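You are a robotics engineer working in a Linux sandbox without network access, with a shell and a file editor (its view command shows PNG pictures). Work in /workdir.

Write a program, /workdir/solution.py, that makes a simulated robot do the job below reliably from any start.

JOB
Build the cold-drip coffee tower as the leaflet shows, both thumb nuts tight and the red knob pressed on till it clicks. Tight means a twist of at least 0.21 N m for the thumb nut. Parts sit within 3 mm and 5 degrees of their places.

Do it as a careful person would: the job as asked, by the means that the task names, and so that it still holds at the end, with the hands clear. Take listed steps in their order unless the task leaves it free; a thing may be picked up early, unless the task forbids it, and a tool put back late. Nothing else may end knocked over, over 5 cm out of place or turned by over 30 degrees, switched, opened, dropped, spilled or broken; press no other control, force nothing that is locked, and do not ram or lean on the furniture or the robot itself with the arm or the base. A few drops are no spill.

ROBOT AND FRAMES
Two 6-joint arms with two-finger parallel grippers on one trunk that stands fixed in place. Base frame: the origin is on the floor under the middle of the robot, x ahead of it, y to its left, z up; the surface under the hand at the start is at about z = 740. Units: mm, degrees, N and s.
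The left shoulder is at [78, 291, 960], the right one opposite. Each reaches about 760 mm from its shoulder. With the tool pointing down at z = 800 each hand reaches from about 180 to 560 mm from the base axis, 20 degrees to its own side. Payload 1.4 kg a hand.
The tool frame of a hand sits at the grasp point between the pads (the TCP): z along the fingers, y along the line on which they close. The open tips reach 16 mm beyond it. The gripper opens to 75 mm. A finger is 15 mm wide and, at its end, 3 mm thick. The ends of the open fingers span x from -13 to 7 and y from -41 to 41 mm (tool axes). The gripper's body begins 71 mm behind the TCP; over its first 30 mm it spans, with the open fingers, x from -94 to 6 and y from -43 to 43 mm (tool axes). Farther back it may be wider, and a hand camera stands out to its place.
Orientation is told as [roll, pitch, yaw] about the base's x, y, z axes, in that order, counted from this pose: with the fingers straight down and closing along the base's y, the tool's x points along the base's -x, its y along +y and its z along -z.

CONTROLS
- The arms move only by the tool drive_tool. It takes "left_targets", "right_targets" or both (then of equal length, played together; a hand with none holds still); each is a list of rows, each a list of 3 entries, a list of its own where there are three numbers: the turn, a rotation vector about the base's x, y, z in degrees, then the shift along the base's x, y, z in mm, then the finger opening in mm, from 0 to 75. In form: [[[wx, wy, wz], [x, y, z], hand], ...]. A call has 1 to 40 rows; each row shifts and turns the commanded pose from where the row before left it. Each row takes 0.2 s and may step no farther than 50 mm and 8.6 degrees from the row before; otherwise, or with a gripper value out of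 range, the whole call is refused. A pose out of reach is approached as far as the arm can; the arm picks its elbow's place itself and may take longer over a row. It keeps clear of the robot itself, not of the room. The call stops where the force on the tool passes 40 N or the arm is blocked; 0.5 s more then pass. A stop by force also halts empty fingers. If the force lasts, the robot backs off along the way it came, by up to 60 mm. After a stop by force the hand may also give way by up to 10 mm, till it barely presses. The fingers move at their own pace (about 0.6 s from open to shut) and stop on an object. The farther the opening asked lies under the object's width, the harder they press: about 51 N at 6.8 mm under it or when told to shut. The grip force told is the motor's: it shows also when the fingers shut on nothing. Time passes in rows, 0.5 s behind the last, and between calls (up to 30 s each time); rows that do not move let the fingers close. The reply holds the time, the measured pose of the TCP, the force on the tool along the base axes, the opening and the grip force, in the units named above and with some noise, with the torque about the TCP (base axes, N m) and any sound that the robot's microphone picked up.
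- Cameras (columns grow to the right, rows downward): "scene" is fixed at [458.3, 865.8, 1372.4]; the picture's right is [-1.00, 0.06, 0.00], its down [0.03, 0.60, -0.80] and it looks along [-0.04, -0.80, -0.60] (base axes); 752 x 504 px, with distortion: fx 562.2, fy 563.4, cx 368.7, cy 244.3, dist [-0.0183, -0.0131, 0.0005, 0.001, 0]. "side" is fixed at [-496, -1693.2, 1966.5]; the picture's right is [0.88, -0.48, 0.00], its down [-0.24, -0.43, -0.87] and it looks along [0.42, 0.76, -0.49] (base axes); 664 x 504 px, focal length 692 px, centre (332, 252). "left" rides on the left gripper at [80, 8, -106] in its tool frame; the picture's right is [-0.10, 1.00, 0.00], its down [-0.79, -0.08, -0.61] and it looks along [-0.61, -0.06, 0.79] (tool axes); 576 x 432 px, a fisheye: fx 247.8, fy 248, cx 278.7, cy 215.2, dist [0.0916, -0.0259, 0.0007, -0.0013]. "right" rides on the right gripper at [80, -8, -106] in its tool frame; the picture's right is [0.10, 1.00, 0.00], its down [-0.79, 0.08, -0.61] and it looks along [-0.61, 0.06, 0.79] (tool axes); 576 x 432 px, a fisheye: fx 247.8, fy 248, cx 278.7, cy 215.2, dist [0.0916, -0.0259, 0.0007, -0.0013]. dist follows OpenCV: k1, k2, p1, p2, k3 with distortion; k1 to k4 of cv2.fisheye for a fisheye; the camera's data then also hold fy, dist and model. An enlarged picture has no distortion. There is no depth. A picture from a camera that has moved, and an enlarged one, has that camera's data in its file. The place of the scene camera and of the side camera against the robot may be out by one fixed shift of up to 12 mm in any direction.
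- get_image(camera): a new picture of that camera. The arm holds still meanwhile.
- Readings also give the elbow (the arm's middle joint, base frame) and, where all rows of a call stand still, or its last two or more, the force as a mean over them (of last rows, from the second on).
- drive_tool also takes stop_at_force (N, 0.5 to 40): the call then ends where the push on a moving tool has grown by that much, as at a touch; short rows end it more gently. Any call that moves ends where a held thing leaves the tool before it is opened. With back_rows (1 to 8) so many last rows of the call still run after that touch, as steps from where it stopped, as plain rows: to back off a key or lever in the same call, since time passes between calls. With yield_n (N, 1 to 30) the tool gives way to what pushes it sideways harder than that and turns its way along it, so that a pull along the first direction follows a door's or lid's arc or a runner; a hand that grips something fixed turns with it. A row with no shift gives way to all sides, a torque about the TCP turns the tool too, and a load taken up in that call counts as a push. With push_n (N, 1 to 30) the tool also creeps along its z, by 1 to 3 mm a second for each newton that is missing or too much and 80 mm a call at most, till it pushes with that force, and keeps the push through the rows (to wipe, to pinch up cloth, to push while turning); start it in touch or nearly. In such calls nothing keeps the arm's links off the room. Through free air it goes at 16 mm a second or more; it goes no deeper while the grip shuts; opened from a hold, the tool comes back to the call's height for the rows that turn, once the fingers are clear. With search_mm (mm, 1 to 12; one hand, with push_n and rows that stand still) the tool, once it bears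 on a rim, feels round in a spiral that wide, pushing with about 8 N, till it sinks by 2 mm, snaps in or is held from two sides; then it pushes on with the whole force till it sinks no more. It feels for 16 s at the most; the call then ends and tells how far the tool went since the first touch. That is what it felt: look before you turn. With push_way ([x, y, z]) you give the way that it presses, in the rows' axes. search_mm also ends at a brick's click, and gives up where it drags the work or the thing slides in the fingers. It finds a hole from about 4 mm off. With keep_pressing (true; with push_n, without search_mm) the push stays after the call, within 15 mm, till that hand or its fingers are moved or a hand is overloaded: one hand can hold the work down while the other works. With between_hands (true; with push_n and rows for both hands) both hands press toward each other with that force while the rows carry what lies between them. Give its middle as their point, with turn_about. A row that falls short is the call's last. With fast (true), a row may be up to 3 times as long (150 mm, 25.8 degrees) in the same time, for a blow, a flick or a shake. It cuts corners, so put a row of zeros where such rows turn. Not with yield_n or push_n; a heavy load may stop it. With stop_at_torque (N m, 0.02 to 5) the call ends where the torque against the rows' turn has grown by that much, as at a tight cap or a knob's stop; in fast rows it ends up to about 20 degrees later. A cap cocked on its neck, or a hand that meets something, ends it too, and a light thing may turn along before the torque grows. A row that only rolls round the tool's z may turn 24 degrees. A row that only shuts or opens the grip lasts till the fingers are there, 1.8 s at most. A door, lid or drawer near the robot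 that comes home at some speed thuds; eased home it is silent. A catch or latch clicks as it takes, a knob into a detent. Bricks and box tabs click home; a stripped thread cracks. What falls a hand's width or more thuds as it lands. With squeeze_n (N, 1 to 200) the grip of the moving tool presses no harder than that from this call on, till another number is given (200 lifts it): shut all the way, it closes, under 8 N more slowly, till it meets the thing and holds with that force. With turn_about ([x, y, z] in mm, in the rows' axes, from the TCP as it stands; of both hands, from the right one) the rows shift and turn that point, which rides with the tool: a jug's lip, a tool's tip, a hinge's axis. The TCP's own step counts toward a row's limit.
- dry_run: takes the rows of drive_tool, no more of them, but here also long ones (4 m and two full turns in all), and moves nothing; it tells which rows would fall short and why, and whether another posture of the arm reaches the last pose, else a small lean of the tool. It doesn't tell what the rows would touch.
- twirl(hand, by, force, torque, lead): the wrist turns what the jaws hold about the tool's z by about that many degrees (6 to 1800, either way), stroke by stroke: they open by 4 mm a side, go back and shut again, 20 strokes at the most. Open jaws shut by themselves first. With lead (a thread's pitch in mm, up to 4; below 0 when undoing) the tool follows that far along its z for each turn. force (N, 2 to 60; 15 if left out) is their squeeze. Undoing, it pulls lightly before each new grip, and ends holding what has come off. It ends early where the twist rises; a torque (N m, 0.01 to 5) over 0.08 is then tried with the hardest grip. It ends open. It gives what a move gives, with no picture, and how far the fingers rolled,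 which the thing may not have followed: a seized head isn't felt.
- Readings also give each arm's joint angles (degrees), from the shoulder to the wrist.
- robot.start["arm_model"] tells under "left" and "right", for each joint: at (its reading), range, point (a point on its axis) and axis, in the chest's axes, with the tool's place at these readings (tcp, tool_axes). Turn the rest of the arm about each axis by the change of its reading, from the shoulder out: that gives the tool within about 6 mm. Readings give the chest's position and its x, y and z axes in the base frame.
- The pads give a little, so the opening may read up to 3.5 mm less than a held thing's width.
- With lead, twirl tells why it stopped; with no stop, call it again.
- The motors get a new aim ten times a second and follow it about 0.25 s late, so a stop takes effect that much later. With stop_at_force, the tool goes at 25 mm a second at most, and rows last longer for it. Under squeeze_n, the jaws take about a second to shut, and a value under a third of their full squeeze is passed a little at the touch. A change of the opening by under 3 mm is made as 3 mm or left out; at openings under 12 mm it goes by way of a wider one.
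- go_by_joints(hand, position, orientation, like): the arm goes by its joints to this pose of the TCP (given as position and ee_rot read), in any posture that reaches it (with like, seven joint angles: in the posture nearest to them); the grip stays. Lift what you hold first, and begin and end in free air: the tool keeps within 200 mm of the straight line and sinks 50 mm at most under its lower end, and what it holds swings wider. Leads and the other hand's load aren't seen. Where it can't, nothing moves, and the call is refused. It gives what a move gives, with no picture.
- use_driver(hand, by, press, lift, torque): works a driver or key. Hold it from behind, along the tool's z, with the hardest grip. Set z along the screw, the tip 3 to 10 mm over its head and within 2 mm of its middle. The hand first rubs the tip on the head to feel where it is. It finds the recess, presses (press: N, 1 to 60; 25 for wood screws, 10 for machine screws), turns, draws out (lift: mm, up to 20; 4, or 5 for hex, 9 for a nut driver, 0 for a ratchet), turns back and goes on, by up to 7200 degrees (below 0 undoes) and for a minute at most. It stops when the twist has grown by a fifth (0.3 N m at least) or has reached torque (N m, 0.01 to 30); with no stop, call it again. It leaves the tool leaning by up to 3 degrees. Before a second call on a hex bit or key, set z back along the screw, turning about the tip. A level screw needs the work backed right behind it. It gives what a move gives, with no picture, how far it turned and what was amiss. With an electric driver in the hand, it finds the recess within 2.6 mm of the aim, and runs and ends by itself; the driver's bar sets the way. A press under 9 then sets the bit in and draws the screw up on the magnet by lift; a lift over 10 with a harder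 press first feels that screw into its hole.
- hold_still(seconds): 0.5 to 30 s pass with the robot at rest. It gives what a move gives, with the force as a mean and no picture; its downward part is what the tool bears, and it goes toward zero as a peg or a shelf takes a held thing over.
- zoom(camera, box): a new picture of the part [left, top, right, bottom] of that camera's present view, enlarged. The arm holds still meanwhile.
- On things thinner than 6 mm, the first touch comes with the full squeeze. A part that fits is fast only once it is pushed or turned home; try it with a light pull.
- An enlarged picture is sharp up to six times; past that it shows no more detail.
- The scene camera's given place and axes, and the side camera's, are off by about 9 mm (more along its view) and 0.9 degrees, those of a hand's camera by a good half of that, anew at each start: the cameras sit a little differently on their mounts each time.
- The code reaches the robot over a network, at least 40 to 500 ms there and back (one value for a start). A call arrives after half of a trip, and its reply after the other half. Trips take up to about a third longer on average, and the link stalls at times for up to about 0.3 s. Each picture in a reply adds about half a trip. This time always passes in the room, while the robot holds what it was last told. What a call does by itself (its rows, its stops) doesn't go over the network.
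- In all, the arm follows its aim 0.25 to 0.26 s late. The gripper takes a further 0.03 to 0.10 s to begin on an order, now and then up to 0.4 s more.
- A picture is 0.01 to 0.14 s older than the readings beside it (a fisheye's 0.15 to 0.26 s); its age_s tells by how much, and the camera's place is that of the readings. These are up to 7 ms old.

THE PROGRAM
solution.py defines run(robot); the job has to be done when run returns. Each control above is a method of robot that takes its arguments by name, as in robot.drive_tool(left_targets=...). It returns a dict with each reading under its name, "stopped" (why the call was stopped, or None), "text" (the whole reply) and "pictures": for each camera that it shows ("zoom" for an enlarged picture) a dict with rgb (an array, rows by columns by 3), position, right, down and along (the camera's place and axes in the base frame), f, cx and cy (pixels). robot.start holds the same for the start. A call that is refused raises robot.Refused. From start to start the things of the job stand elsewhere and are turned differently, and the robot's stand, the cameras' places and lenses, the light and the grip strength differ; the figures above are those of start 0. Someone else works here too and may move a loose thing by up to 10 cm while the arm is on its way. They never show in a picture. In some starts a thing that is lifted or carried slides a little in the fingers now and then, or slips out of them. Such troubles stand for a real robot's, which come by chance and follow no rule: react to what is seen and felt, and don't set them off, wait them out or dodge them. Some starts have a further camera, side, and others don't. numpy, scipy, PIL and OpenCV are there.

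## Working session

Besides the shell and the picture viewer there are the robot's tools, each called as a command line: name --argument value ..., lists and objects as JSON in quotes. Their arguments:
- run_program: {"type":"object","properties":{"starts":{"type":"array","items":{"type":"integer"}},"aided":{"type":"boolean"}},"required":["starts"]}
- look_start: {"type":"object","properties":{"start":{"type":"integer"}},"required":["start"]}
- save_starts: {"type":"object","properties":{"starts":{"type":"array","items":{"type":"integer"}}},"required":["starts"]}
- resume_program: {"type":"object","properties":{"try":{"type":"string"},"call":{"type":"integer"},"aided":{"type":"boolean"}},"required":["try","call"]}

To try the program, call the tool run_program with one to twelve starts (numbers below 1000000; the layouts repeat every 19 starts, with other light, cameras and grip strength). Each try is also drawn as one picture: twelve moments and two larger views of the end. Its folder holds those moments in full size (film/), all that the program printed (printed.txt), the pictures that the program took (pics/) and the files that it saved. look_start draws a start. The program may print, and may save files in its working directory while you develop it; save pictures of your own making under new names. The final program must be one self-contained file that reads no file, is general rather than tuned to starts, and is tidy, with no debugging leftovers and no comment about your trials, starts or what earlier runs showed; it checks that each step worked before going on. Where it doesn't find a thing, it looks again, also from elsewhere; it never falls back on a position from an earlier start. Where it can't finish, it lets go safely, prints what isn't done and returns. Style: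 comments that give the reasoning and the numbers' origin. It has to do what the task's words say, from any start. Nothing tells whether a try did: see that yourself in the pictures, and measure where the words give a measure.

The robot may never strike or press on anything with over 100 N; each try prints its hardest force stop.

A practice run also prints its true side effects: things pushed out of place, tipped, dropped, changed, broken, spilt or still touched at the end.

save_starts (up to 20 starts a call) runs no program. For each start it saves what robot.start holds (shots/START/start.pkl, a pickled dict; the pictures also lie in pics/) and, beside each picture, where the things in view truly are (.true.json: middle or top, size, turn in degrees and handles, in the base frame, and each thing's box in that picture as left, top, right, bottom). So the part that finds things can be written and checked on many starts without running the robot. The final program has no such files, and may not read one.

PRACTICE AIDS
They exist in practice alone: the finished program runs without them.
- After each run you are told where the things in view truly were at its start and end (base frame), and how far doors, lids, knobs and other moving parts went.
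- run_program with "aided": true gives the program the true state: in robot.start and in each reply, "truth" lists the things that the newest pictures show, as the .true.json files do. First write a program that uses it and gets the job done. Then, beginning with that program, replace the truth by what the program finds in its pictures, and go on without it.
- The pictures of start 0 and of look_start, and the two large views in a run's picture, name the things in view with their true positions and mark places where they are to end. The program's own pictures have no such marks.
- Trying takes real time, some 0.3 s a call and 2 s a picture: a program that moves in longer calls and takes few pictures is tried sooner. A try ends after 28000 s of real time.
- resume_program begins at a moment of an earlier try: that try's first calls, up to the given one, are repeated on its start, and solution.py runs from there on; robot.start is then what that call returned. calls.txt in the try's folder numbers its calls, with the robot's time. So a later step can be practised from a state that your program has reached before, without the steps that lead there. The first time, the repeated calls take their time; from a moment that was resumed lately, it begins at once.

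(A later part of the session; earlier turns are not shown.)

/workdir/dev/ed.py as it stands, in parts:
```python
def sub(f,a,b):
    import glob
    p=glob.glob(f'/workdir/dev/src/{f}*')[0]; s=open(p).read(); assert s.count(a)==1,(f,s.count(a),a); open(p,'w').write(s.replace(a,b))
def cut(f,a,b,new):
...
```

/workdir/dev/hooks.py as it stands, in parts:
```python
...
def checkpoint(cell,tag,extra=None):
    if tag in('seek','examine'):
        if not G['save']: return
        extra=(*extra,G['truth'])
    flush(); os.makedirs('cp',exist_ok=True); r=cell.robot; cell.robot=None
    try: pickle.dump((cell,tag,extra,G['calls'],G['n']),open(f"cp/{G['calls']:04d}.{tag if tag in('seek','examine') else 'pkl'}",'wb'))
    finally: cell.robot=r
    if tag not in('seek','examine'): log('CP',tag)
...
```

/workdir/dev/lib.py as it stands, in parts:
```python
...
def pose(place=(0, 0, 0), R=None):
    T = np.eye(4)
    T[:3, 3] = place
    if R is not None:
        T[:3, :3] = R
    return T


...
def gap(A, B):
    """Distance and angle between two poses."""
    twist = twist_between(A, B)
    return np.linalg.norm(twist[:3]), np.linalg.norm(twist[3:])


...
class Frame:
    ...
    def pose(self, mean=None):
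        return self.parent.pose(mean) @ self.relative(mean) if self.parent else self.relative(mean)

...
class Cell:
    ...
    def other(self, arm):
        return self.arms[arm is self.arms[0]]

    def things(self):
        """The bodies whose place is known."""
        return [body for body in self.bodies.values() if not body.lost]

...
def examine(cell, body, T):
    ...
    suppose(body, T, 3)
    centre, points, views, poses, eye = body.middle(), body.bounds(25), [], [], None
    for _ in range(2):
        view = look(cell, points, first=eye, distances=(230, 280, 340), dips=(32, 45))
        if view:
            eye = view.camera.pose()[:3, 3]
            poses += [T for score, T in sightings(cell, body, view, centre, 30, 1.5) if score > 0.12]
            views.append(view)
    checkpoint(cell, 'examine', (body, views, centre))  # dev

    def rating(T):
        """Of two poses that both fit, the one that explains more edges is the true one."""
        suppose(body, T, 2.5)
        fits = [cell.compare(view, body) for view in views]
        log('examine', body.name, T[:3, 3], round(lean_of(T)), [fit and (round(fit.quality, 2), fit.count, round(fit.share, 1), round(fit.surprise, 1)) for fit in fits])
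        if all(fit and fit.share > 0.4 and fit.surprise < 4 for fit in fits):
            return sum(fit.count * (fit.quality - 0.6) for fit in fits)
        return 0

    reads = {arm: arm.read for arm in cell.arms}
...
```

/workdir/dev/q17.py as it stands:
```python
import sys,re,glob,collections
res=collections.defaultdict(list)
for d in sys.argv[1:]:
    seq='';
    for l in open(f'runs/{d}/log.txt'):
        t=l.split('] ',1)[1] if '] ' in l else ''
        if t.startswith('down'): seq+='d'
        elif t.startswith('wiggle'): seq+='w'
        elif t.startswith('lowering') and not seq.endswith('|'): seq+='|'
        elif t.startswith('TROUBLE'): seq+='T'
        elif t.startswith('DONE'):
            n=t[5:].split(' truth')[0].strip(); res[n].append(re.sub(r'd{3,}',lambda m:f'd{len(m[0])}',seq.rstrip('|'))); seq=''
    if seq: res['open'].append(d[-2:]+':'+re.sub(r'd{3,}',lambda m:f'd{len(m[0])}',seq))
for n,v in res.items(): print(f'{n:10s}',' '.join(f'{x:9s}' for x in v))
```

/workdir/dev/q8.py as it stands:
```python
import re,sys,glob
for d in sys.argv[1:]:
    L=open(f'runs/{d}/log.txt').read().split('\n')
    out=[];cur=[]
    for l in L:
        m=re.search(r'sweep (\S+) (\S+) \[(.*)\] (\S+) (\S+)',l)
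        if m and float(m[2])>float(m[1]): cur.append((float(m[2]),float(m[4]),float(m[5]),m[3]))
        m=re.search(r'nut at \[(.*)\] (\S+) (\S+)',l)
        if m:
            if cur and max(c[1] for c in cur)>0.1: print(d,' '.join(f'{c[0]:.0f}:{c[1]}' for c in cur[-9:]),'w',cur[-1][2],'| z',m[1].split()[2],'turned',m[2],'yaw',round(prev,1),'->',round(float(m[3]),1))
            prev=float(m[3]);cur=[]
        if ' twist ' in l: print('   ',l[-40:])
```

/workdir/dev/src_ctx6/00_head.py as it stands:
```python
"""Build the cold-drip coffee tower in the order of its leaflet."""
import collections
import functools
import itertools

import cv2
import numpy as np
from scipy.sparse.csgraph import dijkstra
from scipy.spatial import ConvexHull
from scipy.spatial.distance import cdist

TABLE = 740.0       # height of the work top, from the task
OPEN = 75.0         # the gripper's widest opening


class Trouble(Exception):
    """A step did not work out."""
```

run_program --starts '[32,38,42,43,44,48,50,54,55,58]' --aided true

```text
start 32: the program ran to its end; ended at 2500 s after 1178 calls; force stops 0; side effects: none; picture: runs/043_start32/film.png
truly, at the start (base frame, mm): dripper base middle [527.0, 103.0, 852.0], turned 21.0 degrees; long spacer middle [495.0, 426.0, 800.0], turned -83.0 degrees; short spacer middle [508.0, 327.0, 785.0], turned -83.0 degrees; walnut shelf middle [695.0, 198.0, 746.0], turned -84.0 degrees; long spacer middle [501.0, 377.0, 800.0], turned -83.0 degrees; short spacer middle [514.0, 277.0, 785.0], turned -83.0 degrees; walnut shelf middle [297.0, 288.0, 746.0], turned -100.0 degrees; coffee carafe middle [291.0, 48.0, 777.0], turned -54.0 degrees; filter cup middle [511.0, -83.0, 773.0], turned 129.0 degrees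; mesh filter middle [395.0, -39.0, 754.0], turned -158.0 degrees; shower disc middle [370.0, -126.0, 748.0], turned 113.0 degrees; seat collar middle [443.0, -246.0, 748.0], turned 1.0 degrees; water reservoir middle [333.0, -377.0, 779.0], turned -178.0 degrees; valve rod middle [520.0, 228.0, 799.0], turned -83.0 degrees; reservoir lid middle [328.0, 140.0, 748.0], turned -159.0 degrees; thumb nut middle [377.0, 397.0, 747.0], turned 85.0 degrees
truly, at the end (base frame, mm): dripper base middle [289.0, 6.0, 852.0], turned 84.0 degrees; long spacer middle [295.0, 68.0, 808.0], turned 170.0 degrees; short spacer middle [282.0, -55.0, 905.0], turned -144.0 degrees; walnut shelf middle [288.0, 6.0, 946.0], turned -96.0 degrees; long spacer middle [283.0, -56.0, 808.0], turned -164.0 degrees; short spacer middle [295.0, 68.0, 905.0], turned -131.0 degrees; walnut shelf middle [288.0, 6.0, 864.0], turned 84.0 degrees; coffee carafe middle [288.0, 6.0, 795.0], turned -12.0 degrees; filter cup middle [288.0, 7.0, 877.0], turned -174.0 degrees; mesh filter middle [287.0, 8.0, 887.0], turned -132.0 degrees; shower disc middle [287.0, 7.0, 911.0], turned 109.0 degrees; seat collar middle [289.0, 6.0, 953.0], turned 42.0 degrees; water reservoir middle [290.0, 6.0, 977.0], turned -104.0 degrees; valve rod middle [290.0, 6.0, 991.0], turned -106.0 degrees; reservoir lid middle [290.0, 7.0, 1017.0], turned 167.0 degrees; thumb nut middle [296.0, 68.0, 959.0], turned 98.0 degrees

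start 38: the program ran to its end; ended at 2045 s after 1163 calls; force stops 0; side effects: none; picture: runs/043_start38/film.png
truly, at the start (base frame, mm): dripper base middle [381.0, 41.0, 852.0], turned -92.0 degrees; long spacer middle [570.0, 311.0, 800.0], turned -67.0 degrees; short spacer middle [609.0, 219.0, 785.0], turned -67.0 degrees; walnut shelf middle [433.0, 332.0, 746.0], turned -93.0 degrees; long spacer middle [589.0, 265.0, 800.0], turned -67.0 degrees; short spacer middle [628.0, 173.0, 785.0], turned -67.0 degrees; walnut shelf middle [212.0, 304.0, 746.0], turned 80.0 degrees; coffee carafe middle [263.0, 16.0, 777.0], turned 3.0 degrees; filter cup middle [350.0, -361.0, 773.0], turned -100.0 degrees; mesh filter middle [255.0, -249.0, 754.0], turned -115.0 degrees; shower disc middle [488.0, -273.0, 748.0], turned -101.0 degrees; seat collar middle [476.0, -358.0, 748.0], turned -3.0 degrees; water reservoir middle [442.0, -139.0, 779.0], turned -32.0 degrees; valve rod middle [648.0, 127.0, 799.0], turned -67.0 degrees; reservoir lid middle [339.0, -104.0, 748.0], turned 123.0 degrees; thumb nut middle [660.0, 437.0, 747.0], turned 158.0 degrees
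truly, at the end (base frame, mm): dripper base middle [298.0, -2.0, 852.0], turned -95.0 degrees; long spacer middle [304.0, 59.0, 808.0], turned -162.0 degrees; short spacer middle [304.0, 60.0, 905.0], turned -102.0 degrees; walnut shelf middle [298.0, -2.0, 864.0], turned 85.0 degrees; long spacer middle [292.0, -64.0, 808.0], turned -131.0 degrees; short spacer middle [292.0, -64.0, 905.0], turned -118.0 degrees; walnut shelf middle [298.0, -2.0, 946.0], turned 85.0 degrees; coffee carafe middle [298.0, -2.0, 795.0], turned -77.0 degrees; filter cup middle [298.0, -2.0, 877.0], turned -14.0 degrees; mesh filter middle [298.0, -1.0, 887.0], turned -134.0 degrees; shower disc middle [298.0, -1.0, 911.0], turned -60.0 degrees; seat collar middle [299.0, -2.0, 953.0], turned 39.0 degrees; water reservoir middle [299.0, -3.0, 977.0], turned -18.0 degrees; valve rod middle [300.0, -3.0, 991.0], turned -94.0 degrees; reservoir lid middle [300.0, -3.0, 1017.0], turned 137.0 degrees; thumb nut middle [292.0, -64.0, 959.0], turned -103.0 degrees

start 42: the program ran to its end; ended at 2056 s after 1139 calls; force stops 0; side effects: none; picture: runs/043_start42/film.png
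truly, at the start (base frame, mm): dripper base middle [358.0, 4.0, 852.0], turned 1.0 degrees; long spacer middle [566.0, 247.0, 800.0], turned -95.0 degrees; short spacer middle [557.0, 148.0, 785.0], turned -95.0 degrees; walnut shelf middle [467.0, 232.0, 746.0], turned -86.0 degrees; long spacer middle [562.0, 197.0, 800.0], turned -95.0 degrees; short spacer middle [553.0, 98.0, 785.0], turned -95.0 degrees; walnut shelf middle [378.0, 160.0, 746.0], turned -92.0 degrees; coffee carafe middle [525.0, -50.0, 777.0], turned 125.0 degrees; filter cup middle [527.0, -322.0, 773.0], turned -176.0 degrees; mesh filter middle [506.0, -208.0, 754.0], turned -150.0 degrees; shower disc middle [273.0, -304.0, 748.0], turned 152.0 degrees; seat collar middle [379.0, -455.0, 748.0], turned 61.0 degrees; water reservoir middle [430.0, -342.0, 779.0], turned 136.0 degrees; valve rod middle [548.0, 48.0, 799.0], turned -95.0 degrees; reservoir lid middle [316.0, -105.0, 748.0], turned -98.0 degrees; thumb nut middle [243.0, 326.0, 747.0], turned 110.0 degrees
truly, at the end (base frame, mm): dripper base middle [299.0, 4.0, 852.0], turned 82.0 degrees; long spacer middle [291.0, -57.0, 808.0], turned -157.0 degrees; short spacer middle [308.0, 66.0, 905.0], turned -127.0 degrees; walnut shelf middle [300.0, 4.0, 864.0], turned -98.0 degrees; long spacer middle [308.0, 66.0, 808.0], turned -83.0 degrees; short spacer middle [291.0, -57.0, 905.0], turned -141.0 degrees; walnut shelf middle [299.0, 5.0, 946.0], turned -98.0 degrees; coffee carafe middle [300.0, 4.0, 795.0], turned 92.0 degrees; filter cup middle [300.0, 5.0, 877.0], turned -102.0 degrees; mesh filter middle [301.0, 6.0, 887.0], turned -123.0 degrees; shower disc middle [300.0, 6.0, 911.0], turned -92.0 degrees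; seat collar middle [299.0, 5.0, 953.0], turned 163.0 degrees; water reservoir middle [299.0, 6.0, 977.0], turned -165.0 degrees; valve rod middle [299.0, 6.0, 991.0], turned -107.0 degrees; reservoir lid middle [300.0, 7.0, 1017.0], turned -79.0 degrees; thumb nut middle [291.0, -57.0, 959.0], turned 113.0 degrees

start 43: the program ran to its end; ended at 2014 s after 1124 calls; force stops 0; side effects: none; picture: runs/043_start43/film.png
truly, at the start (base frame, mm): dripper base middle [289.0, 96.0, 852.0], turned 11.0 degrees; long spacer middle [496.0, 446.0, 800.0], turned -90.0 degrees; short spacer middle [497.0, 346.0, 785.0], turned -90.0 degrees; walnut shelf middle [365.0, 295.0, 746.0], turned 77.0 degrees; long spacer middle [496.0, 396.0, 800.0], turned -90.0 degrees; short spacer middle [497.0, 296.0, 785.0], turned -90.0 degrees; walnut shelf middle [221.0, 375.0, 746.0], turned -98.0 degrees; coffee carafe middle [513.0, 155.0, 777.0], turned -93.0 degrees; filter cup middle [453.0, 38.0, 773.0], turned -12.0 degrees; mesh filter middle [502.0, -146.0, 754.0], turned -83.0 degrees; shower disc middle [376.0, -167.0, 748.0], turned 131.0 degrees; seat collar middle [241.0, -203.0, 748.0], turned 4.0 degrees; water reservoir middle [497.0, -336.0, 779.0], turned -177.0 degrees; valve rod middle [497.0, 246.0, 799.0], turned -90.0 degrees; reservoir lid middle [238.0, 234.0, 748.0], turned 13.0 degrees; thumb nut middle [586.0, 174.0, 747.0], turned 147.0 degrees
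truly, at the end (base frame, mm): dripper base middle [294.0, 3.0, 852.0], turned 85.0 degrees; long spacer middle [288.0, -59.0, 808.0], turned -174.0 degrees; short spacer middle [289.0, -58.0, 905.0], turned -152.0 degrees; walnut shelf middle [294.0, 3.0, 864.0], turned -95.0 degrees; long spacer middle [299.0, 65.0, 808.0], turned 158.0 degrees; short spacer middle [299.0, 65.0, 905.0], turned -137.0 degrees; walnut shelf middle [294.0, 4.0, 946.0], turned 85.0 degrees; coffee carafe middle [294.0, 3.0, 795.0], turned -79.0 degrees; filter cup middle [294.0, 3.0, 877.0], turned -57.0 degrees; mesh filter middle [294.0, 3.0, 887.0], turned -55.0 degrees; shower disc middle [293.0, 3.0, 911.0], turned 144.0 degrees; seat collar middle [294.0, 5.0, 953.0], turned -74.0 degrees; water reservoir middle [294.0, 4.0, 977.0], turned -118.0 degrees; valve rod middle [295.0, 5.0, 991.0], turned -132.0 degrees; reservoir lid middle [295.0, 5.0, 1017.0], turned 35.0 degrees; thumb nut middle [289.0, -58.0, 959.0], turned -77.0 degrees

start 44: the program ran to its end; ended at 2162 s after 1159 calls; force stops 0; side effects: none; picture: runs/043_start44/film.png
truly, at the start (base frame, mm): dripper base middle [361.0, -28.0, 852.0], turned 6.0 degrees; long spacer middle [582.0, 280.0, 800.0], turned -79.0 degrees; short spacer middle [601.0, 182.0, 785.0], turned -79.0 degrees; walnut shelf middle [481.0, 293.0, 746.0], turned 89.0 degrees; long spacer middle [591.0, 231.0, 800.0], turned -79.0 degrees; short spacer middle [611.0, 133.0, 785.0], turned -79.0 degrees; walnut shelf middle [293.0, 190.0, 746.0], turned 116.0 degrees; coffee carafe middle [487.0, -140.0, 777.0], turned -90.0 degrees; filter cup middle [492.0, -239.0, 773.0], turned -85.0 degrees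; mesh filter middle [473.0, 136.0, 754.0], turned -79.0 degrees; shower disc middle [406.0, -217.0, 748.0], turned -97.0 degrees; seat collar middle [371.0, -329.0, 748.0], turned -24.0 degrees; water reservoir middle [403.0, -421.0, 779.0], turned -43.0 degrees; valve rod middle [620.0, 84.0, 799.0], turned -79.0 degrees; reservoir lid middle [274.0, -198.0, 748.0], turned -26.0 degrees; thumb nut middle [521.0, 435.0, 747.0], turned 74.0 degrees
truly, at the end (base frame, mm): dripper base middle [295.0, 10.0, 852.0], turned 85.0 degrees; long spacer middle [301.0, 72.0, 808.0], turned -145.0 degrees; short spacer middle [301.0, 72.0, 905.0], turned -112.0 degrees; walnut shelf middle [295.0, 10.0, 946.0], turned -96.0 degrees; long spacer middle [289.0, -52.0, 808.0], turned -127.0 degrees; short spacer middle [289.0, -52.0, 905.0], turned -130.0 degrees; walnut shelf middle [295.0, 10.0, 864.0], turned 84.0 degrees; coffee carafe middle [295.0, 11.0, 795.0], turned -106.0 degrees; filter cup middle [294.0, 11.0, 877.0], turned -11.0 degrees; mesh filter middle [293.0, 10.0, 887.0], turned -125.0 degrees; shower disc middle [295.0, 11.0, 911.0], turned -70.0 degrees; seat collar middle [295.0, 11.0, 953.0], turned 17.0 degrees; water reservoir middle [295.0, 11.0, 977.0], turned 33.0 degrees; valve rod middle [295.0, 12.0, 991.0], turned -103.0 degrees; reservoir lid middle [296.0, 13.0, 1017.0], turned -57.0 degrees; thumb nut middle [289.0, -52.0, 959.0], turned -164.0 degrees

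start 48: the program ran to its end; ended at 2143 s after 1155 calls; force stops 0; side effects: none; picture: runs/043_start48/film.png
truly, at the start (base frame, mm): dripper base middle [370.0, 101.0, 852.0], turned -78.0 degrees; long spacer middle [539.0, 449.0, 800.0], turned -90.0 degrees; short spacer middle [540.0, 349.0, 785.0], turned -90.0 degrees; walnut shelf middle [449.0, 339.0, 746.0], turned -84.0 degrees; long spacer middle [540.0, 399.0, 800.0], turned -90.0 degrees; short spacer middle [541.0, 299.0, 785.0], turned -90.0 degrees; walnut shelf middle [335.0, 333.0, 746.0], turned -115.0 degrees; coffee carafe middle [549.0, 39.0, 777.0], turned -107.0 degrees; filter cup middle [530.0, 178.0, 773.0], turned 0.0 degrees; mesh filter middle [367.0, -320.0, 754.0], turned 64.0 degrees; shower disc middle [324.0, -67.0, 748.0], turned -115.0 degrees; seat collar middle [475.0, -82.0, 748.0], turned -43.0 degrees; water reservoir middle [508.0, -237.0, 779.0], turned -82.0 degrees; valve rod middle [541.0, 249.0, 799.0], turned -90.0 degrees; reservoir lid middle [365.0, -213.0, 748.0], turned 52.0 degrees; thumb nut middle [467.0, 516.0, 747.0], turned -89.0 degrees
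truly, at the end (base frame, mm): dripper base middle [287.0, 2.0, 852.0], turned -90.0 degrees; long spacer middle [287.0, -61.0, 808.0], turned -171.0 degrees; short spacer middle [287.0, -60.0, 905.0], turned -151.0 degrees; walnut shelf middle [286.0, 2.0, 946.0], turned -90.0 degrees; long spacer middle [286.0, 64.0, 808.0], turned 157.0 degrees; short spacer middle [286.0, 64.0, 905.0], turned -136.0 degrees; walnut shelf middle [286.0, 1.0, 864.0], turned 90.0 degrees; coffee carafe middle [286.0, 1.0, 795.0], turned -78.0 degrees; filter cup middle [286.0, 1.0, 877.0], turned -89.0 degrees; mesh filter middle [285.0, 2.0, 887.0], turned -175.0 degrees; shower disc middle [285.0, 1.0, 911.0], turned -133.0 degrees; seat collar middle [286.0, 3.0, 953.0], turned -12.0 degrees; water reservoir middle [286.0, 3.0, 977.0], turned -37.0 degrees; valve rod middle [287.0, 4.0, 991.0], turned -131.0 degrees; reservoir lid middle [287.0, 5.0, 1017.0], turned 83.0 degrees; thumb nut middle [286.0, 64.0, 959.0], turned -148.0 degrees

start 50: the program ran to its end; ended at 2790 s after 1327 calls; force stops 0; side effects: none; picture: runs/043_start50/film.png
truly, at the start (base frame, mm): dripper base middle [580.0, -5.0, 852.0], turned -175.0 degrees; long spacer middle [542.0, 353.0, 800.0], turned -84.0 degrees; short spacer middle [553.0, 253.0, 785.0], turned -84.0 degrees; walnut shelf middle [447.0, 229.0, 746.0], turned -90.0 degrees; long spacer middle [547.0, 303.0, 800.0], turned -84.0 degrees; short spacer middle [558.0, 203.0, 785.0], turned -84.0 degrees; walnut shelf middle [344.0, 163.0, 746.0], turned 83.0 degrees; coffee carafe middle [507.0, -116.0, 777.0], turned 13.0 degrees; filter cup middle [388.0, -147.0, 773.0], turned 153.0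 degrees; mesh filter middle [331.0, -441.0, 754.0], turned -19.0 degrees; shower disc middle [312.0, -49.0, 748.0], turned -161.0 degrees; seat collar middle [422.0, -246.0, 748.0], turned 74.0 degrees; water reservoir middle [314.0, -259.0, 779.0], turned -163.0 degrees; valve rod middle [563.0, 154.0, 799.0], turned -84.0 degrees; reservoir lid middle [401.0, 18.0, 748.0], turned -67.0 degrees; thumb nut middle [310.0, 327.0, 747.0], turned -176.0 degrees
truly, at the end (base frame, mm): dripper base middle [309.0, 5.0, 852.0], turned -97.0 degrees; long spacer middle [301.0, -56.0, 808.0], turned -143.0 degrees; short spacer middle [316.0, 67.0, 905.0], turned -130.0 degrees; walnut shelf middle [308.0, 6.0, 946.0], turned -97.0 degrees; long spacer middle [317.0, 66.0, 808.0], turned -176.0 degrees; short spacer middle [300.0, -56.0, 905.0], turned 163.0 degrees; walnut shelf middle [308.0, 6.0, 864.0], turned 83.0 degrees; coffee carafe middle [308.0, 6.0, 795.0], turned -3.0 degrees; filter cup middle [307.0, 6.0, 877.0], turned -149.0 degrees; mesh filter middle [306.0, 6.0, 887.0], turned 69.0 degrees; shower disc middle [307.0, 6.0, 911.0], turned -135.0 degrees; seat collar middle [308.0, 6.0, 953.0], turned 148.0 degrees; water reservoir middle [307.0, 7.0, 977.0], turned -147.0 degrees; valve rod middle [308.0, 7.0, 991.0], turned -112.0 degrees; reservoir lid middle [308.0, 8.0, 1017.0], turned 54.0 degrees; thumb nut middle [317.0, 67.0, 959.0], turned 11.0 degrees

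start 54: the program ran to its end; ended at 2445 s after 1212 calls; force stops 0; side effects: none; picture: runs/043_start54/film.png
truly, at the start (base frame, mm): dripper base middle [431.0, 72.0, 852.0], turned -96.0 degrees; long spacer middle [517.0, 417.0, 800.0], turned -66.0 degrees; short spacer middle [558.0, 326.0, 785.0], turned -66.0 degrees; walnut shelf middle [597.0, 123.0, 746.0], turned 17.0 degrees; long spacer middle [537.0, 372.0, 800.0], turned -66.0 degrees; short spacer middle [578.0, 280.0, 785.0], turned -66.0 degrees; walnut shelf middle [272.0, 126.0, 746.0], turned 103.0 degrees; coffee carafe middle [393.0, -346.0, 777.0], turned 177.0 degrees; filter cup middle [499.0, -260.0, 773.0], turned 134.0 degrees; mesh filter middle [431.0, -60.0, 754.0], turned -84.0 degrees; shower disc middle [507.0, -142.0, 748.0], turned 176.0 degrees; seat collar middle [405.0, -161.0, 748.0], turned -138.0 degrees; water reservoir middle [485.0, -383.0, 779.0], turned -142.0 degrees; valve rod middle [599.0, 235.0, 799.0], turned -66.0 degrees; reservoir lid middle [275.0, -46.0, 748.0], turned 64.0 degrees; thumb nut middle [323.0, 298.0, 747.0], turned -28.0 degrees
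truly, at the end (base frame, mm): dripper base middle [293.0, -2.0, 852.0], turned -89.0 degrees; long spacer middle [292.0, 60.0, 808.0], turned -169.0 degrees; short spacer middle [292.0, 60.0, 905.0], turned -112.0 degrees; walnut shelf middle [293.0, -2.0, 946.0], turned -89.0 degrees; long spacer middle [295.0, -64.0, 808.0], turned -131.0 degrees; short spacer middle [295.0, -64.0, 905.0], turned -128.0 degrees; walnut shelf middle [294.0, -2.0, 864.0], turned 91.0 degrees; coffee carafe middle [293.0, -1.0, 795.0], turned 176.0 degrees; filter cup middle [294.0, -1.0, 877.0], turned -136.0 degrees; mesh filter middle [294.0, 0.0, 887.0], turned -54.0 degrees; shower disc middle [295.0, -1.0, 911.0], turned -138.0 degrees; seat collar middle [293.0, -1.0, 953.0], turned -95.0 degrees; water reservoir middle [294.0, -1.0, 977.0], turned -82.0 degrees; valve rod middle [294.0, -1.0, 991.0], turned -106.0 degrees; reservoir lid middle [294.0, -2.0, 1017.0], turned 48.0 degrees; thumb nut middle [292.0, 60.0, 959.0], turned -11.0 degrees

start 55: the program ran to its end; ended at 1350 s after 680 calls; force stops 0; side effects: none; picture: runs/043_start55/film.png
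truly, at the start (base frame, mm): dripper base middle [437.0, -130.0, 852.0], turned -90.0 degrees; long spacer middle [544.0, 189.0, 800.0], turned -72.0 degrees; short spacer middle [574.0, 94.0, 785.0], turned -72.0 degrees; walnut shelf middle [424.0, 92.0, 746.0], turned -93.0 degrees; long spacer middle [559.0, 141.0, 800.0], turned -72.0 degrees; short spacer middle [590.0, 46.0, 785.0], turned -72.0 degrees; walnut shelf middle [295.0, 130.0, 746.0], turned 112.0 degrees; coffee carafe middle [535.0, -364.0, 777.0], turned -19.0 degrees; filter cup middle [543.0, -183.0, 773.0], turned -26.0 degrees; mesh filter middle [629.0, -76.0, 754.0], turned 5.0 degrees; shower disc middle [453.0, -419.0, 748.0], turned -98.0 degrees; seat collar middle [435.0, -531.0, 748.0], turned 101.0 degrees; water reservoir middle [336.0, -253.0, 779.0], turned 1.0 degrees; valve rod middle [605.0, -1.0, 799.0], turned -72.0 degrees; reservoir lid middle [332.0, -377.0, 748.0], turned 24.0 degrees; thumb nut middle [288.0, -98.0, 747.0], turned 127.0 degrees
truly, at the end (base frame, mm): dripper base middle [289.0, -1.0, 852.0], turned -90.0 degrees; long spacer middle [289.0, -63.0, 808.0], turned -126.0 degrees; short spacer middle [61.0, 211.0, 54.0], turned -124.0 degrees; walnut shelf middle [288.0, -1.0, 864.0], turned -90.0 degrees; long spacer middle [289.0, 61.0, 808.0], turned -52.0 degrees; short spacer middle [589.0, 47.0, 785.0], turned -72.0 degrees; walnut shelf middle [298.0, 197.0, 746.0], turned 120.0 degrees; coffee carafe middle [288.0, -1.0, 795.0], turned -4.0 degrees; filter cup middle [289.0, 0.0, 877.0], turned 50.0 degrees; mesh filter middle [289.0, 1.0, 887.0], turned 50.0 degrees; shower disc middle [453.0, -419.0, 748.0], turned -98.0 degrees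; seat collar middle [435.0, -531.0, 748.0], turned 101.0 degrees; water reservoir middle [336.0, -253.0, 779.0], turned 1.0 degrees; valve rod middle [604.0, -1.0, 799.0], turned -72.0 degrees; reservoir lid middle [332.0, -377.0, 748.0], turned 24.0 degrees; thumb nut middle [417.0, -280.0, 747.0], turned 82.0 degrees
Stopped: the short is not to be found. Not done: short 2, short 1, disc, shelf 2, collar, nut 1, nut 2, reservoir, valve, lid, knob.

start 58: the program ran to its end; ended at 2441 s after 1122 calls; force stops 0; side effects: none; picture: runs/043_start58/film.png
truly, at the start (base frame, mm): dripper base middle [388.0, -67.0, 852.0], turned 94.0 degrees; long spacer middle [688.0, 201.0, 800.0], turned -106.0 degrees; short spacer middle [660.0, 105.0, 785.0], turned -106.0 degrees; walnut shelf middle [485.0, 146.0, 746.0], turned -89.0 degrees; long spacer middle [674.0, 153.0, 800.0], turned -106.0 degrees; short spacer middle [646.0, 57.0, 785.0], turned -106.0 degrees; walnut shelf middle [359.0, 214.0, 746.0], turned -94.0 degrees; coffee carafe middle [522.0, -110.0, 777.0], turned 167.0 degrees; filter cup middle [535.0, -292.0, 773.0], turned -86.0 degrees; mesh filter middle [490.0, -208.0, 754.0], turned 55.0 degrees; shower disc middle [271.0, -357.0, 748.0], turned 27.0 degrees; seat collar middle [391.0, -324.0, 748.0], turned 128.0 degrees; water reservoir middle [501.0, -464.0, 779.0], turned 177.0 degrees; valve rod middle [632.0, 9.0, 799.0], turned -106.0 degrees; reservoir lid middle [390.0, -225.0, 748.0], turned 79.0 degrees; thumb nut middle [288.0, -19.0, 747.0], turned -8.0 degrees
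truly, at the end (base frame, mm): dripper base middle [324.0, 5.0, 852.0], turned 85.0 degrees; long spacer middle [318.0, -57.0, 808.0], turned -161.0 degrees; short spacer middle [329.0, 66.0, 905.0], turned -145.0 degrees; walnut shelf middle [324.0, 5.0, 864.0], turned -95.0 degrees; long spacer middle [329.0, 67.0, 808.0], turned 167.0 degrees; short spacer middle [318.0, -57.0, 905.0], turned -138.0 degrees; walnut shelf middle [323.0, 5.0, 946.0], turned -96.0 degrees; coffee carafe middle [323.0, 5.0, 795.0], turned 127.0 degrees; filter cup middle [324.0, 5.0, 877.0], turned -6.0 degrees; mesh filter middle [325.0, 6.0, 887.0], turned 90.0 degrees; shower disc middle [323.0, 6.0, 911.0], turned 168.0 degrees; seat collar middle [323.0, 5.0, 953.0], turned 178.0 degrees; water reservoir middle [324.0, 5.0, 977.0], turned -123.0 degrees; valve rod middle [325.0, 6.0, 991.0], turned -121.0 degrees; reservoir lid middle [325.0, 6.0, 1017.0], turned 119.0 degrees; thumb nut middle [318.0, -57.0, 959.0], turned -93.0 degrees
```

```bash
cd /workdir; python3 dev/q17.py 043_start{32,38,42,43,44,48,50,54,55,58}; for r in 32 38 42 43 44 48 50 54 55 58; do echo == $r; grep -h "TROUBLE\|found\|STALE" runs/043_start$r/log.txt | sed 's/ base \[.*//' | cut -c1-170; done; python3 dev/q8.py 043_start{32,38,42,43,44,48,50,54,58} | cut -c1-200
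```

```text
long 2     Td        dd        dd        d         d         dd        dd        d         d         dd       
long 1     d         d3        dd        d         dd        dd        d5        d3        d         dd       
carafe     d|d       d|d       d|d       d|d       d|d       d|d       d|d       d|d       d|d       d|d      
shelf 1    dd|d      d|d       Td|d      d|d       Tdd|d     d3|d      Td4|d     d3|d      d|d       dd|d     
cup        d         d         d         d         d         d3        d         d         d         d        
mesh       d         d         d         d         d         Td        d         d         dd        d        
short 2    dd        d         dd        d         d         dd        d         d         dd       
short 1    d         d         dd        d         d         d         Td        d         d        
disc       d         d         d         d         d         d         dd        d         d        
shelf 2    d|d       d|d       dd|d      dd|d      d|d       d|d       d|d       d|d       d|d      
collar     d         d         d         d         d         d         d         d         d        
nut 1      d         d         d         dd        dd        d         Tdd       d         d        
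nut 2      Td3       Td        d         d         d         d         dd        d4        dd       
reservoir  dd        d         d         d         d         d         dd        d         d        
valve      Td|d      d|d       d|d       d|d       d|d       d|d       d|d       d|d       d|d      
lid        d|d       d|d       dd|dd     Tdd|d     dd|dd     d|d       d|d       d|d       dd|d     
knob       d         d         d         dd        dd        d3        d         d3        dd       
open       55:TTTTTT
== 32
[92 t165 r330] TROUBLE long 2 the lid slipped out of the fingers truth [([495.0, 426.0, 800.0], -83.0, 0), ([501.0, 377.0, 800.0], -83.0, 0)]
[99 t186 r347] found lid [380.78 271.59 748.52] 0 truth [([373.0, 271.0, 748.0], -147.0, 0)]
[780 t1606 r2050] TROUBLE nut 2 the nut slipped out of the fingers truth [([296.0, 68.0, 959.0], 98.0, 0)]
[787 t1628 r2067] found nut 2 [419.06 -18.48 746.99] 0 truth [([296.0, 68.0, 959.0], 98.0, 0)]
[1029 t2193 r2870] TROUBLE valve the valve slipped out of the fingers truth [([522.0, 228.0, 799.0], -76.0, 1)]
[1053 t2257 r2921] found valve [533.08 231.37 798.55] 0 truth [([521.0, 228.0, 799.0], -76.0, 0)]
== 38
[778 t1347 r1902] TROUBLE nut 2 the nut is not where it was truth [([584.0, 444.0, 747.0], 150.0, 0)]
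[786 t1370 r1919] found nut 2 [587.11 453.91 746.98] 0 truth [([584.0, 444.0, 747.0], 150.0, 0)]
== 42
[153 t243 r356] STALE [('shelf 2', 49)] []
[208 t342 r463] STALE [('shelf 2', 49)] []
[259 t420 r546] STALE [('shelf 2', 49)] []
[264 t429 r553] TROUBLE shelf 1 the shelf is not where it was truth [([486.0, 278.0, 746.0], -84.0, 0), ([373.0, 197.0, 746.0], -89.0, 0)]
[271 t450 r572] found shelf 1 [489.56 279.77 746.06] 0 truth [([486.0, 278.0, 746.0], -84.0, 0), ([373.0, 197.0, 746.0], -89.0, 0)]
== 43
[1015 t1826 r2662] TROUBLE lid the lid is not where it was truth [([298.0, 248.0, 748.0], 8.0, 0)]
[1022 t1849 r2680] found lid [300.64 248.9  748.51] 0 truth [([298.0, 248.0, 748.0], 8.0, 0)]
== 44
[249 t421 r552] TROUBLE shelf 1 the shelf is not where it was truth [([481.0, 293.0, 746.0], 89.0, 0), ([291.0, 246.0, 746.0], 116.0, 0)]
[256 t444 r573] found shelf 1 [300.07 242.96 745.96] 0 truth [([481.0, 293.0, 746.0], 89.0, 0), ([291.0, 246.0, 746.0], 116.0, 0)]
== 48
[388 t632 r772] TROUBLE mesh the mesh is not where it was truth [([300.0, -264.0, 754.0], 66.0, 0)]
[395 t654 r789] found mesh [ 304.86 -266.38  753.81] 0 truth [([300.0, -264.0, 754.0], 66.0, 0)]
== 50
[330 t623 r701] TROUBLE shelf 1 the shelf is not where it was truth [([447.0, 229.0, 746.0], -90.0, 0), ([338.0, 224.0, 746.0], 121.0, 0)]
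[337 t649 r723] found shelf 1 [329.74 225.95 745.97] 0 truth [([447.0, 229.0, 746.0], -90.0, 0), ([338.0, 224.0, 746.0], 121.0, 0)]
[539 t1049 r1174] TROUBLE short 1 the short slipped out of the fingers truth [([313.0, 67.0, 905.0], -128.0, 0), ([387.0, -18.0, 777.0], -117.0, 0)]
[552 t1083 r1203] found short 1 [378.72 -14.5  774.97] 0 truth [([313.0, 67.0, 905.0], -128.0, 0), ([387.0, -18.0, 775.0], -117.0, 0)]
[725 t1434 r1650] TROUBLE nut 1 the nut slipped out of the fingers truth [([315.0, 326.0, 747.0], -170.0, 0)]
[732 t1460 r1672] found nut 1 [305.96 328.52 747.03] 0 truth [([315.0, 326.0, 747.0], -170.0, 0)]
== 54
== 55
[434 t714 r833] TROUBLE short 2 the short slipped out of the fingers truth [([206.0, 162.0, 755.0], -169.0, 82), ([589.0, 47.0, 785.0], -72.0, 0)]
[480 t828 r945] found short 2 [590.25  48.73 784.96] 0 truth [([61.0, 211.0, 54.0], -124.0, 90), ([589.0, 47.0, 785.0], -72.0, 0)]
[485 t837 r953] TROUBLE short 2 the short is not where it was truth [([61.0, 211.0, 54.0], -124.0, 90), ([589.0, 47.0, 785.0], -72.0, 0)]
[529 t960 r1057] TROUBLE short 2 the short is not to be found truth [([61.0, 211.0, 54.0], -124.0, 90), ([589.0, 47.0, 785.0], -72.0, 0)]
[570 t1067 r1160] TROUBLE short 2 the short is not to be found truth [([61.0, 211.0, 54.0], -124.0, 90), ([589.0, 47.0, 785.0], -72.0, 0)]
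[629 t1210 r1302] TROUBLE short 2 the short is not to be found truth [([61.0, 211.0, 54.0], -124.0, 90), ([589.0, 47.0, 785.0], -72.0, 0)]
[679 t1346 r1440] TROUBLE short 2 the short is not to be found truth [([61.0, 211.0, 54.0], -124.0, 90), ([589.0, 47.0, 785.0], -72.0, 0)]
== 58
043_start32 20:0.06 40:0.08 60:0.04 80:0.07 100:0.11 120:0.2 w 26.8 | z 212.43 turned 2220 yaw 83.4 -> 83.3
043_start32 4:0.13 8:0.22 12:0.25 16:0.3 20:0.35 w 26.3 | z 212.4 turned 2240 yaw 83.3 -> 83.2
    wist [0.21 0.26 0.31] 212.39957168808274
043_start32 20:0.03 40:0.05 60:0.1 80:0.13 100:0.24 w 26.5 | z 212. turned 2200 yaw 83.7 -> 83.7
043_start32 4:0.19 8:0.28 12:0.28 16:0.38 w 26.3 | z 212. turned 2216 yaw 83.7 -> 83.6
    2072 r2758] twist [0.23 0.23 0.33] 212.0
043_start38 20:0.02 40:0.08 60:0.06 80:0.11 100:0.33 w 26.5 | z 211.95 turned 2200 yaw 84.3 -> 84.0
043_start38 4:0.12 8:0.31 12:0.34 w 26.1 | z 212.01 turned 2212 yaw 84.0 -> 83.9
    wist [0.   0.26 0.29] 212.01175582345542
043_start38 20:0.05 40:0.05 60:0.07 80:0.11 100:0.2 w 26.9 | z 212.02 turned 2200 yaw 85.3 -> 85.2
043_start38 4:0.13 8:0.24 12:0.25 16:0.32 20:0.37 w 26.1 | z 212.07 turned 2220 yaw 85.2 -> 85.2
    twist [0.2  0.27 0.32] 212.0650194149516
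043_start42 20:0.07 40:0.04 60:0.06 80:0.07 100:0.16 w 26.4 | z 212.06 turned 2200 yaw 82.3 -> 82.0
043_start42 4:0.14 8:0.18 12:0.2 16:0.27 20:0.25 24:0.33 w 26.4 | z 212.02 turned 2224 yaw 82.0 -> 81.9
    wist [0.21 0.23 0.29] 212.02099836229087
043_start42 20:0.04 40:0.05 60:0.07 80:0.25 w 26.9 | z 212.25 turned 2180 yaw 81.5 -> 81.6
043_start42 4:0.23 8:0.26 12:0.29 16:0.33 w 26.2 | z 212.24 turned 2196 yaw 81.6 -> 81.6
    wist [0.21 0.24 0.28] 212.23595184205135
043_start43 20:0.02 40:0.04 60:0.1 80:0.13 100:0.18 w 26.2 | z 211.37 turned 2200 yaw 85.3 -> 85.2
043_start43 4:0.14 8:0.21 12:0.17 16:0.27 20:0.31 24:0.28 28:0.33 w 26.2 | z 211.32 turned 2228 yaw 85.2 -> 85.1
    wist [0.23 0.26 0.28] 211.32234818475416
043_start43 20:0.04 40:0.04 60:0.06 80:0.08 100:0.17 w 26.2 | z 212.17 turned 2200 yaw 85.0 -> 84.8
043_start43 4:0.12 8:0.13 12:0.17 16:0.22 20:0.26 24:0.26 28:0.34 32:0.35 w 25.9 | z 212.05 turned 2232 yaw 84.8 -> 85.0
    wist [0.21 0.29 0.3 ] 212.05305808043542
043_start44 20:0.05 40:0.05 60:0.01 80:0.07 100:0.16 w 26.9 | z 211.92 turned 2200 yaw 85.4 -> 85.1
043_start44 4:0.13 8:0.14 12:0.15 16:0.24 20:0.27 24:0.3 28:0.35 w 26.2 | z 211.91 turned 2228 yaw 85.1 -> 83.9
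    twist [0.22 0.25 0.3 ] 211.9089114773743
043_start44 20:0.06 40:0.07 60:0.05 80:0.1 100:0.21 w 26.2 | z 212.1 turned 2200 yaw 83.8 -> 83.9
043_start44 4:0.17 8:0.2 12:0.25 16:0.27 20:0.34 24:0.35 w 26.1 | z 212.1 turned 2224 yaw 83.9 -> 83.7
    twist [0.21 0.28 0.29] 212.1035386138214
043_start48 20:0.04 40:0.03 60:0.09 80:0.16 w 26.9 | z 211.96 turned 2180 yaw 90.3 -> 90.1
043_start48 4:0.13 8:0.12 12:0.2 16:0.24 20:0.27 24:0.27 28:0.32 32:0.37 w 26.0 | z 211.96 turned 2212 yaw 90.1 -> 89.7
    wist [0.22 0.27 0.32] 211.95838109445742
043_start48 20:0.05 40:0.05 60:0.12 80:0.15 100:0.44 w 26.7 | z 212.09 turned 2200 yaw 89.6 -> 89.6
043_start48 4:0.32 8:0.5 w 26.3 | z 212.08 turned 2208 yaw 89.6 -> 89.5
    wist [0.   0.27 0.45] 212.08441890061565
043_start50 20:0.07 40:0.03 60:0.04 80:0.11 100:0.22 w 26.2 | z 212.91 turned 2200 yaw 84.1 -> 84.0
043_start50 4:0.21 8:0.19 12:0.22 16:0.25 20:0.29 24:0.31 w 26.2 | z 212.9 turned 2224 yaw 84.0 -> 82.9
    wist [0.21 0.25 0.27] 212.90059864710764
043_start50 20:0.07 40:0.01 60:0.08 80:0.11 100:0.32 w 26.2 | z 212.05 turned 2200 yaw 83.3 -> 83.0
043_start50 4:0.26 8:0.3 12:0.31 w 26.2 | z 211.81 turned 2212 yaw 83.0 -> 82.9
    twist [0.22 0.26 0.27] 211.8149015204116
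043_start54 20:0.03 40:0.02 60:0.05 80:0.06 100:0.11 120:0.23 w 26.5 | z 211.43 turned 2220 yaw 90.9 -> 90.8
043_start54 4:0.2 8:0.27 12:0.26 16:0.39 w 26.5 | z 211.44 turned 2236 yaw 90.8 -> 90.8
    twist [0.22 0.23 0.35] 211.4355719667024
043_start54 20:0.04 40:0.06 60:0.1 80:0.17 w 26.5 | z 212.12 turned 2180 yaw 91.6 -> 91.6
043_start54 4:0.12 8:0.13 12:0.13 16:0.22 20:0.21 24:0.26 28:0.35 32:0.42 w 26.5 | z 212.1 turned 2212 yaw 91.6 -> 91.5
    twist [0.21 0.3  0.37] 212.0990892907598
043_start58 20:0.07 40:0.02 60:0.06 80:0.07 100:0.12 120:0.2 w 26.5 | z 211.43 turned 2220 yaw 81.7 -> 80.5
043_start58 4:0.17 8:0.19 12:0.26 16:0.24 20:0.34 24:0.37 w 26.1 | z 211.54 turned 2244 yaw 80.5 -> 80.2
    wist [0.21 0.29 0.32] 211.54435927397935
043_start58 20:0.03 40:0.05 60:0.04 80:0.09 100:0.21 w 26.9 | z 212. turned 2200 yaw 84.9 -> 85.0
043_start58 4:0.17 8:0.27 12:0.25 16:0.32 20:0.42 w 26.9 | z 212.01 turned 2220 yaw 85.0 -> 85.0
    wist [0.22 0.27 0.37] 212.00900161552636
```

```bash
cd /workdir; grep -v "  v " runs/043_start55/log.txt | sed -n '/DONE mesh/,$p' | cut -c1-220 | head -30
```

```text
[419 t676 r803] DONE mesh truth [([289.0, 1.0, 887.0], 50.0, 0)] base [([289.0, -1.0, 852.0], -90.0, 0)]
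[419 t676 r803] CP short 2
[419 t676 r804] plan short 2 21.7 left (Grip(tilt=45, tip=45, pad=(-3, 0, 3), width=18, offset=(0, 0), turn=None), np.int64(-30), np.int64(-45))
[429 t702 r822] take miss [-1.1  -0.47 -8.59]
[430 t703 r823] take miss [ 1.43  0.75 -1.07]
[431 t704 r824] take miss [ 0.55 -0.26  0.74]
[432 t706 r825] closed 17.0 [-0.95  0.05 -0.11 -0.04 -0.87  0.39]
[434 t714 r833] STOPPED drive_tool stopped in row 23 (left hand): the held thing left the tool; the commanded pose is now the measured one
[434 t714 r833] SOUND heard thud
[434 t714 r833] SLIP short 2 [297.24  61.87 989.95] 9.8 truth [([206.0, 162.0, 755.0], -169.0, 82), ([589.0, 47.0, 785.0], -72.0, 0)] base [([289.0, -1.0, 852.0], -90.0, 0)]
[434 t714 r833] TROUBLE short 2 the short slipped out of the fingers truth [([206.0, 162.0, 755.0], -169.0, 82), ([589.0, 47.0, 785.0], -72.0, 0)] base [([289.0, -1.0, 852.0], -90.0, 0)]
[434 t714 r833] CP short 2
[435 t716 r835] SOUND heard thud, thud
[468 t805 r922] sighting short 2 [350. 320. 740.] 0 0.18
[472 t812 r930] sighting short 2 [380. 320. 740.] 0 0.17
[476 t819 r936] sighting short 2 [575.  28. 750.] 0 0.14
[480 t828 r944] examine short 2 [585.5  52.  750. ] 0 [(np.float64(0.92), np.int64(137), np.float64(0.8), np.float64(3.2)), (np.float64(0.91), np.int64(69), np.float64(0.5), np.float64(1.9))]
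[480 t828 r944] examine short 2 [611.14  43.75 759.  ] 90 [(np.float64(0.32), np.int64(100), np.float64(0.7), np.float64(4.0)), (np.float64(0.19), np.int64(110), np.float64(0.8), np.float64(4.5))]
[480 t828 r944] examine short 2 [584.   47.5 750. ] 0 [(np.float64(0.93), np.int64(138), np.float64(0.8), np.float64(3.4)), (np.float64(0.9), np.int64(124), np.float64(0.8), np.float64(3.5))]
[480 t828 r945] examine short 2 [551.04  35.72 759.  ] 90 [(np.float64(0.27), np.int64(116), np.float64(0.8), np.float64(4.4)), (np.float64(0.49), np.int64(117), np.float64(0.7), np.float64(5.6))]
[480 t828 r945] found short 2 [590.25  48.73 784.96] 0 truth [([61.0, 211.0, 54.0], -124.0, 90), ([589.0, 47.0, 785.0], -72.0, 0)] base [([289.0, -1.0, 852.0], -90.0, 0)]
[480 t828 r946] plan short 2 16.6 left (Grip(tilt=45, tip=45, pad=(-3, 0, 3), width=18, offset=(0, 0), turn=None), np.int64(-15), np.int64(-45))
[485 t837 r953] TROUBLE short 2 the short is not where it was truth [([61.0, 211.0, 54.0], -124.0, 90), ([589.0, 47.0, 785.0], -72.0, 0)] base [([289.0, -1.0, 852.0], -90.0, 0)]
[485 t837 r953] CP short 2
[516 t933 r1033] sighting short 2 [336. 320. 749.] 90 0.22
[521 t945 r1043] sighting short 2 [519. 320. 749.] 90 0.14
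[525 t953 r1051] sighting short 2 [203. 320. 749.] 90 0.12
[529 t960 r1057] TROUBLE short 2 the short is not to be found truth [([61.0, 211.0, 54.0], -124.0, 90), ([589.0, 47.0, 785.0], -72.0, 0)] base [([289.0, -1.0, 852.0], -90.0, 0)]
[529 t960 r1057] CP short 2
[562 t1054 r1143] sighting short 2 [772.88 243.06 749.  ] 90 0.14
```

```bash
cd /workdir; cat > /tmp/e2.py <<'EOF'
import sys; sys.path.insert(0,'/workdir/dev')
from ed import *
sub('72','''    checkpoint(cell, 'examine', (body, views, centre))  # dev
''','''    checkpoint(cell, 'examine', (body, views, centre))  # dev
    twins = [other for other in cell.things() if other.kind == body.kind and other is not body]
    poses = [T for T in poses if all(gap(twin.pose(), T)[0] > 16 for twin in twins)]
''')
EOF
python3 /tmp/e2.py; python3 dev/build.py final; awk 'length>120{print FILENAME": "FNR": "length}' solution.py; grep -n "log\|dev\|checkpoint\|G\[" solution.py | head; python3 -m py_compile solution.py && wc solution.py; cat dev/src/00_head.py
```

```text
solution.py: 285: 122
solution.py: 1322: 128
solution.py: 1704: 123
solution.py: 1732: 121
solution.py: 1860: 122
solution.py: 1894: 121
solution.py: 2419: 121
solution.py: 2423: 126
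660:    """One picture. It is kept as log colour, in which neither exposure nor colour cast changes an edge."""
662:    FAINT = 0.035       # change of log colour per pixel that wood grain and noise stay under
666:        self.image = blurred(np.log(picture["rgb"].astype(np.float32) + 16), 0.8)
679:        blur = 2 ** round(np.log2(max(blur, 1)))
753:# how many standard deviations it lies from the expected pose, share how much of it is in view, and
763:# Per kind: circles (radius, height); rings on which its colour is sampled; that colour as log
  2742  16925 134309 solution.py
"""Build the cold-drip coffee tower in the order of its leaflet."""
import collections
import contextlib
import functools
import itertools

import cv2
import numpy as np
from scipy.sparse.csgraph import dijkstra
from scipy.spatial import ConvexHull
from scipy.spatial.distance import cdist

TABLE = 740.0       # height of the work top, from the task
OPEN = 75.0         # the gripper's widest opening


class Trouble(Exception):
    """A step did not work out."""
```

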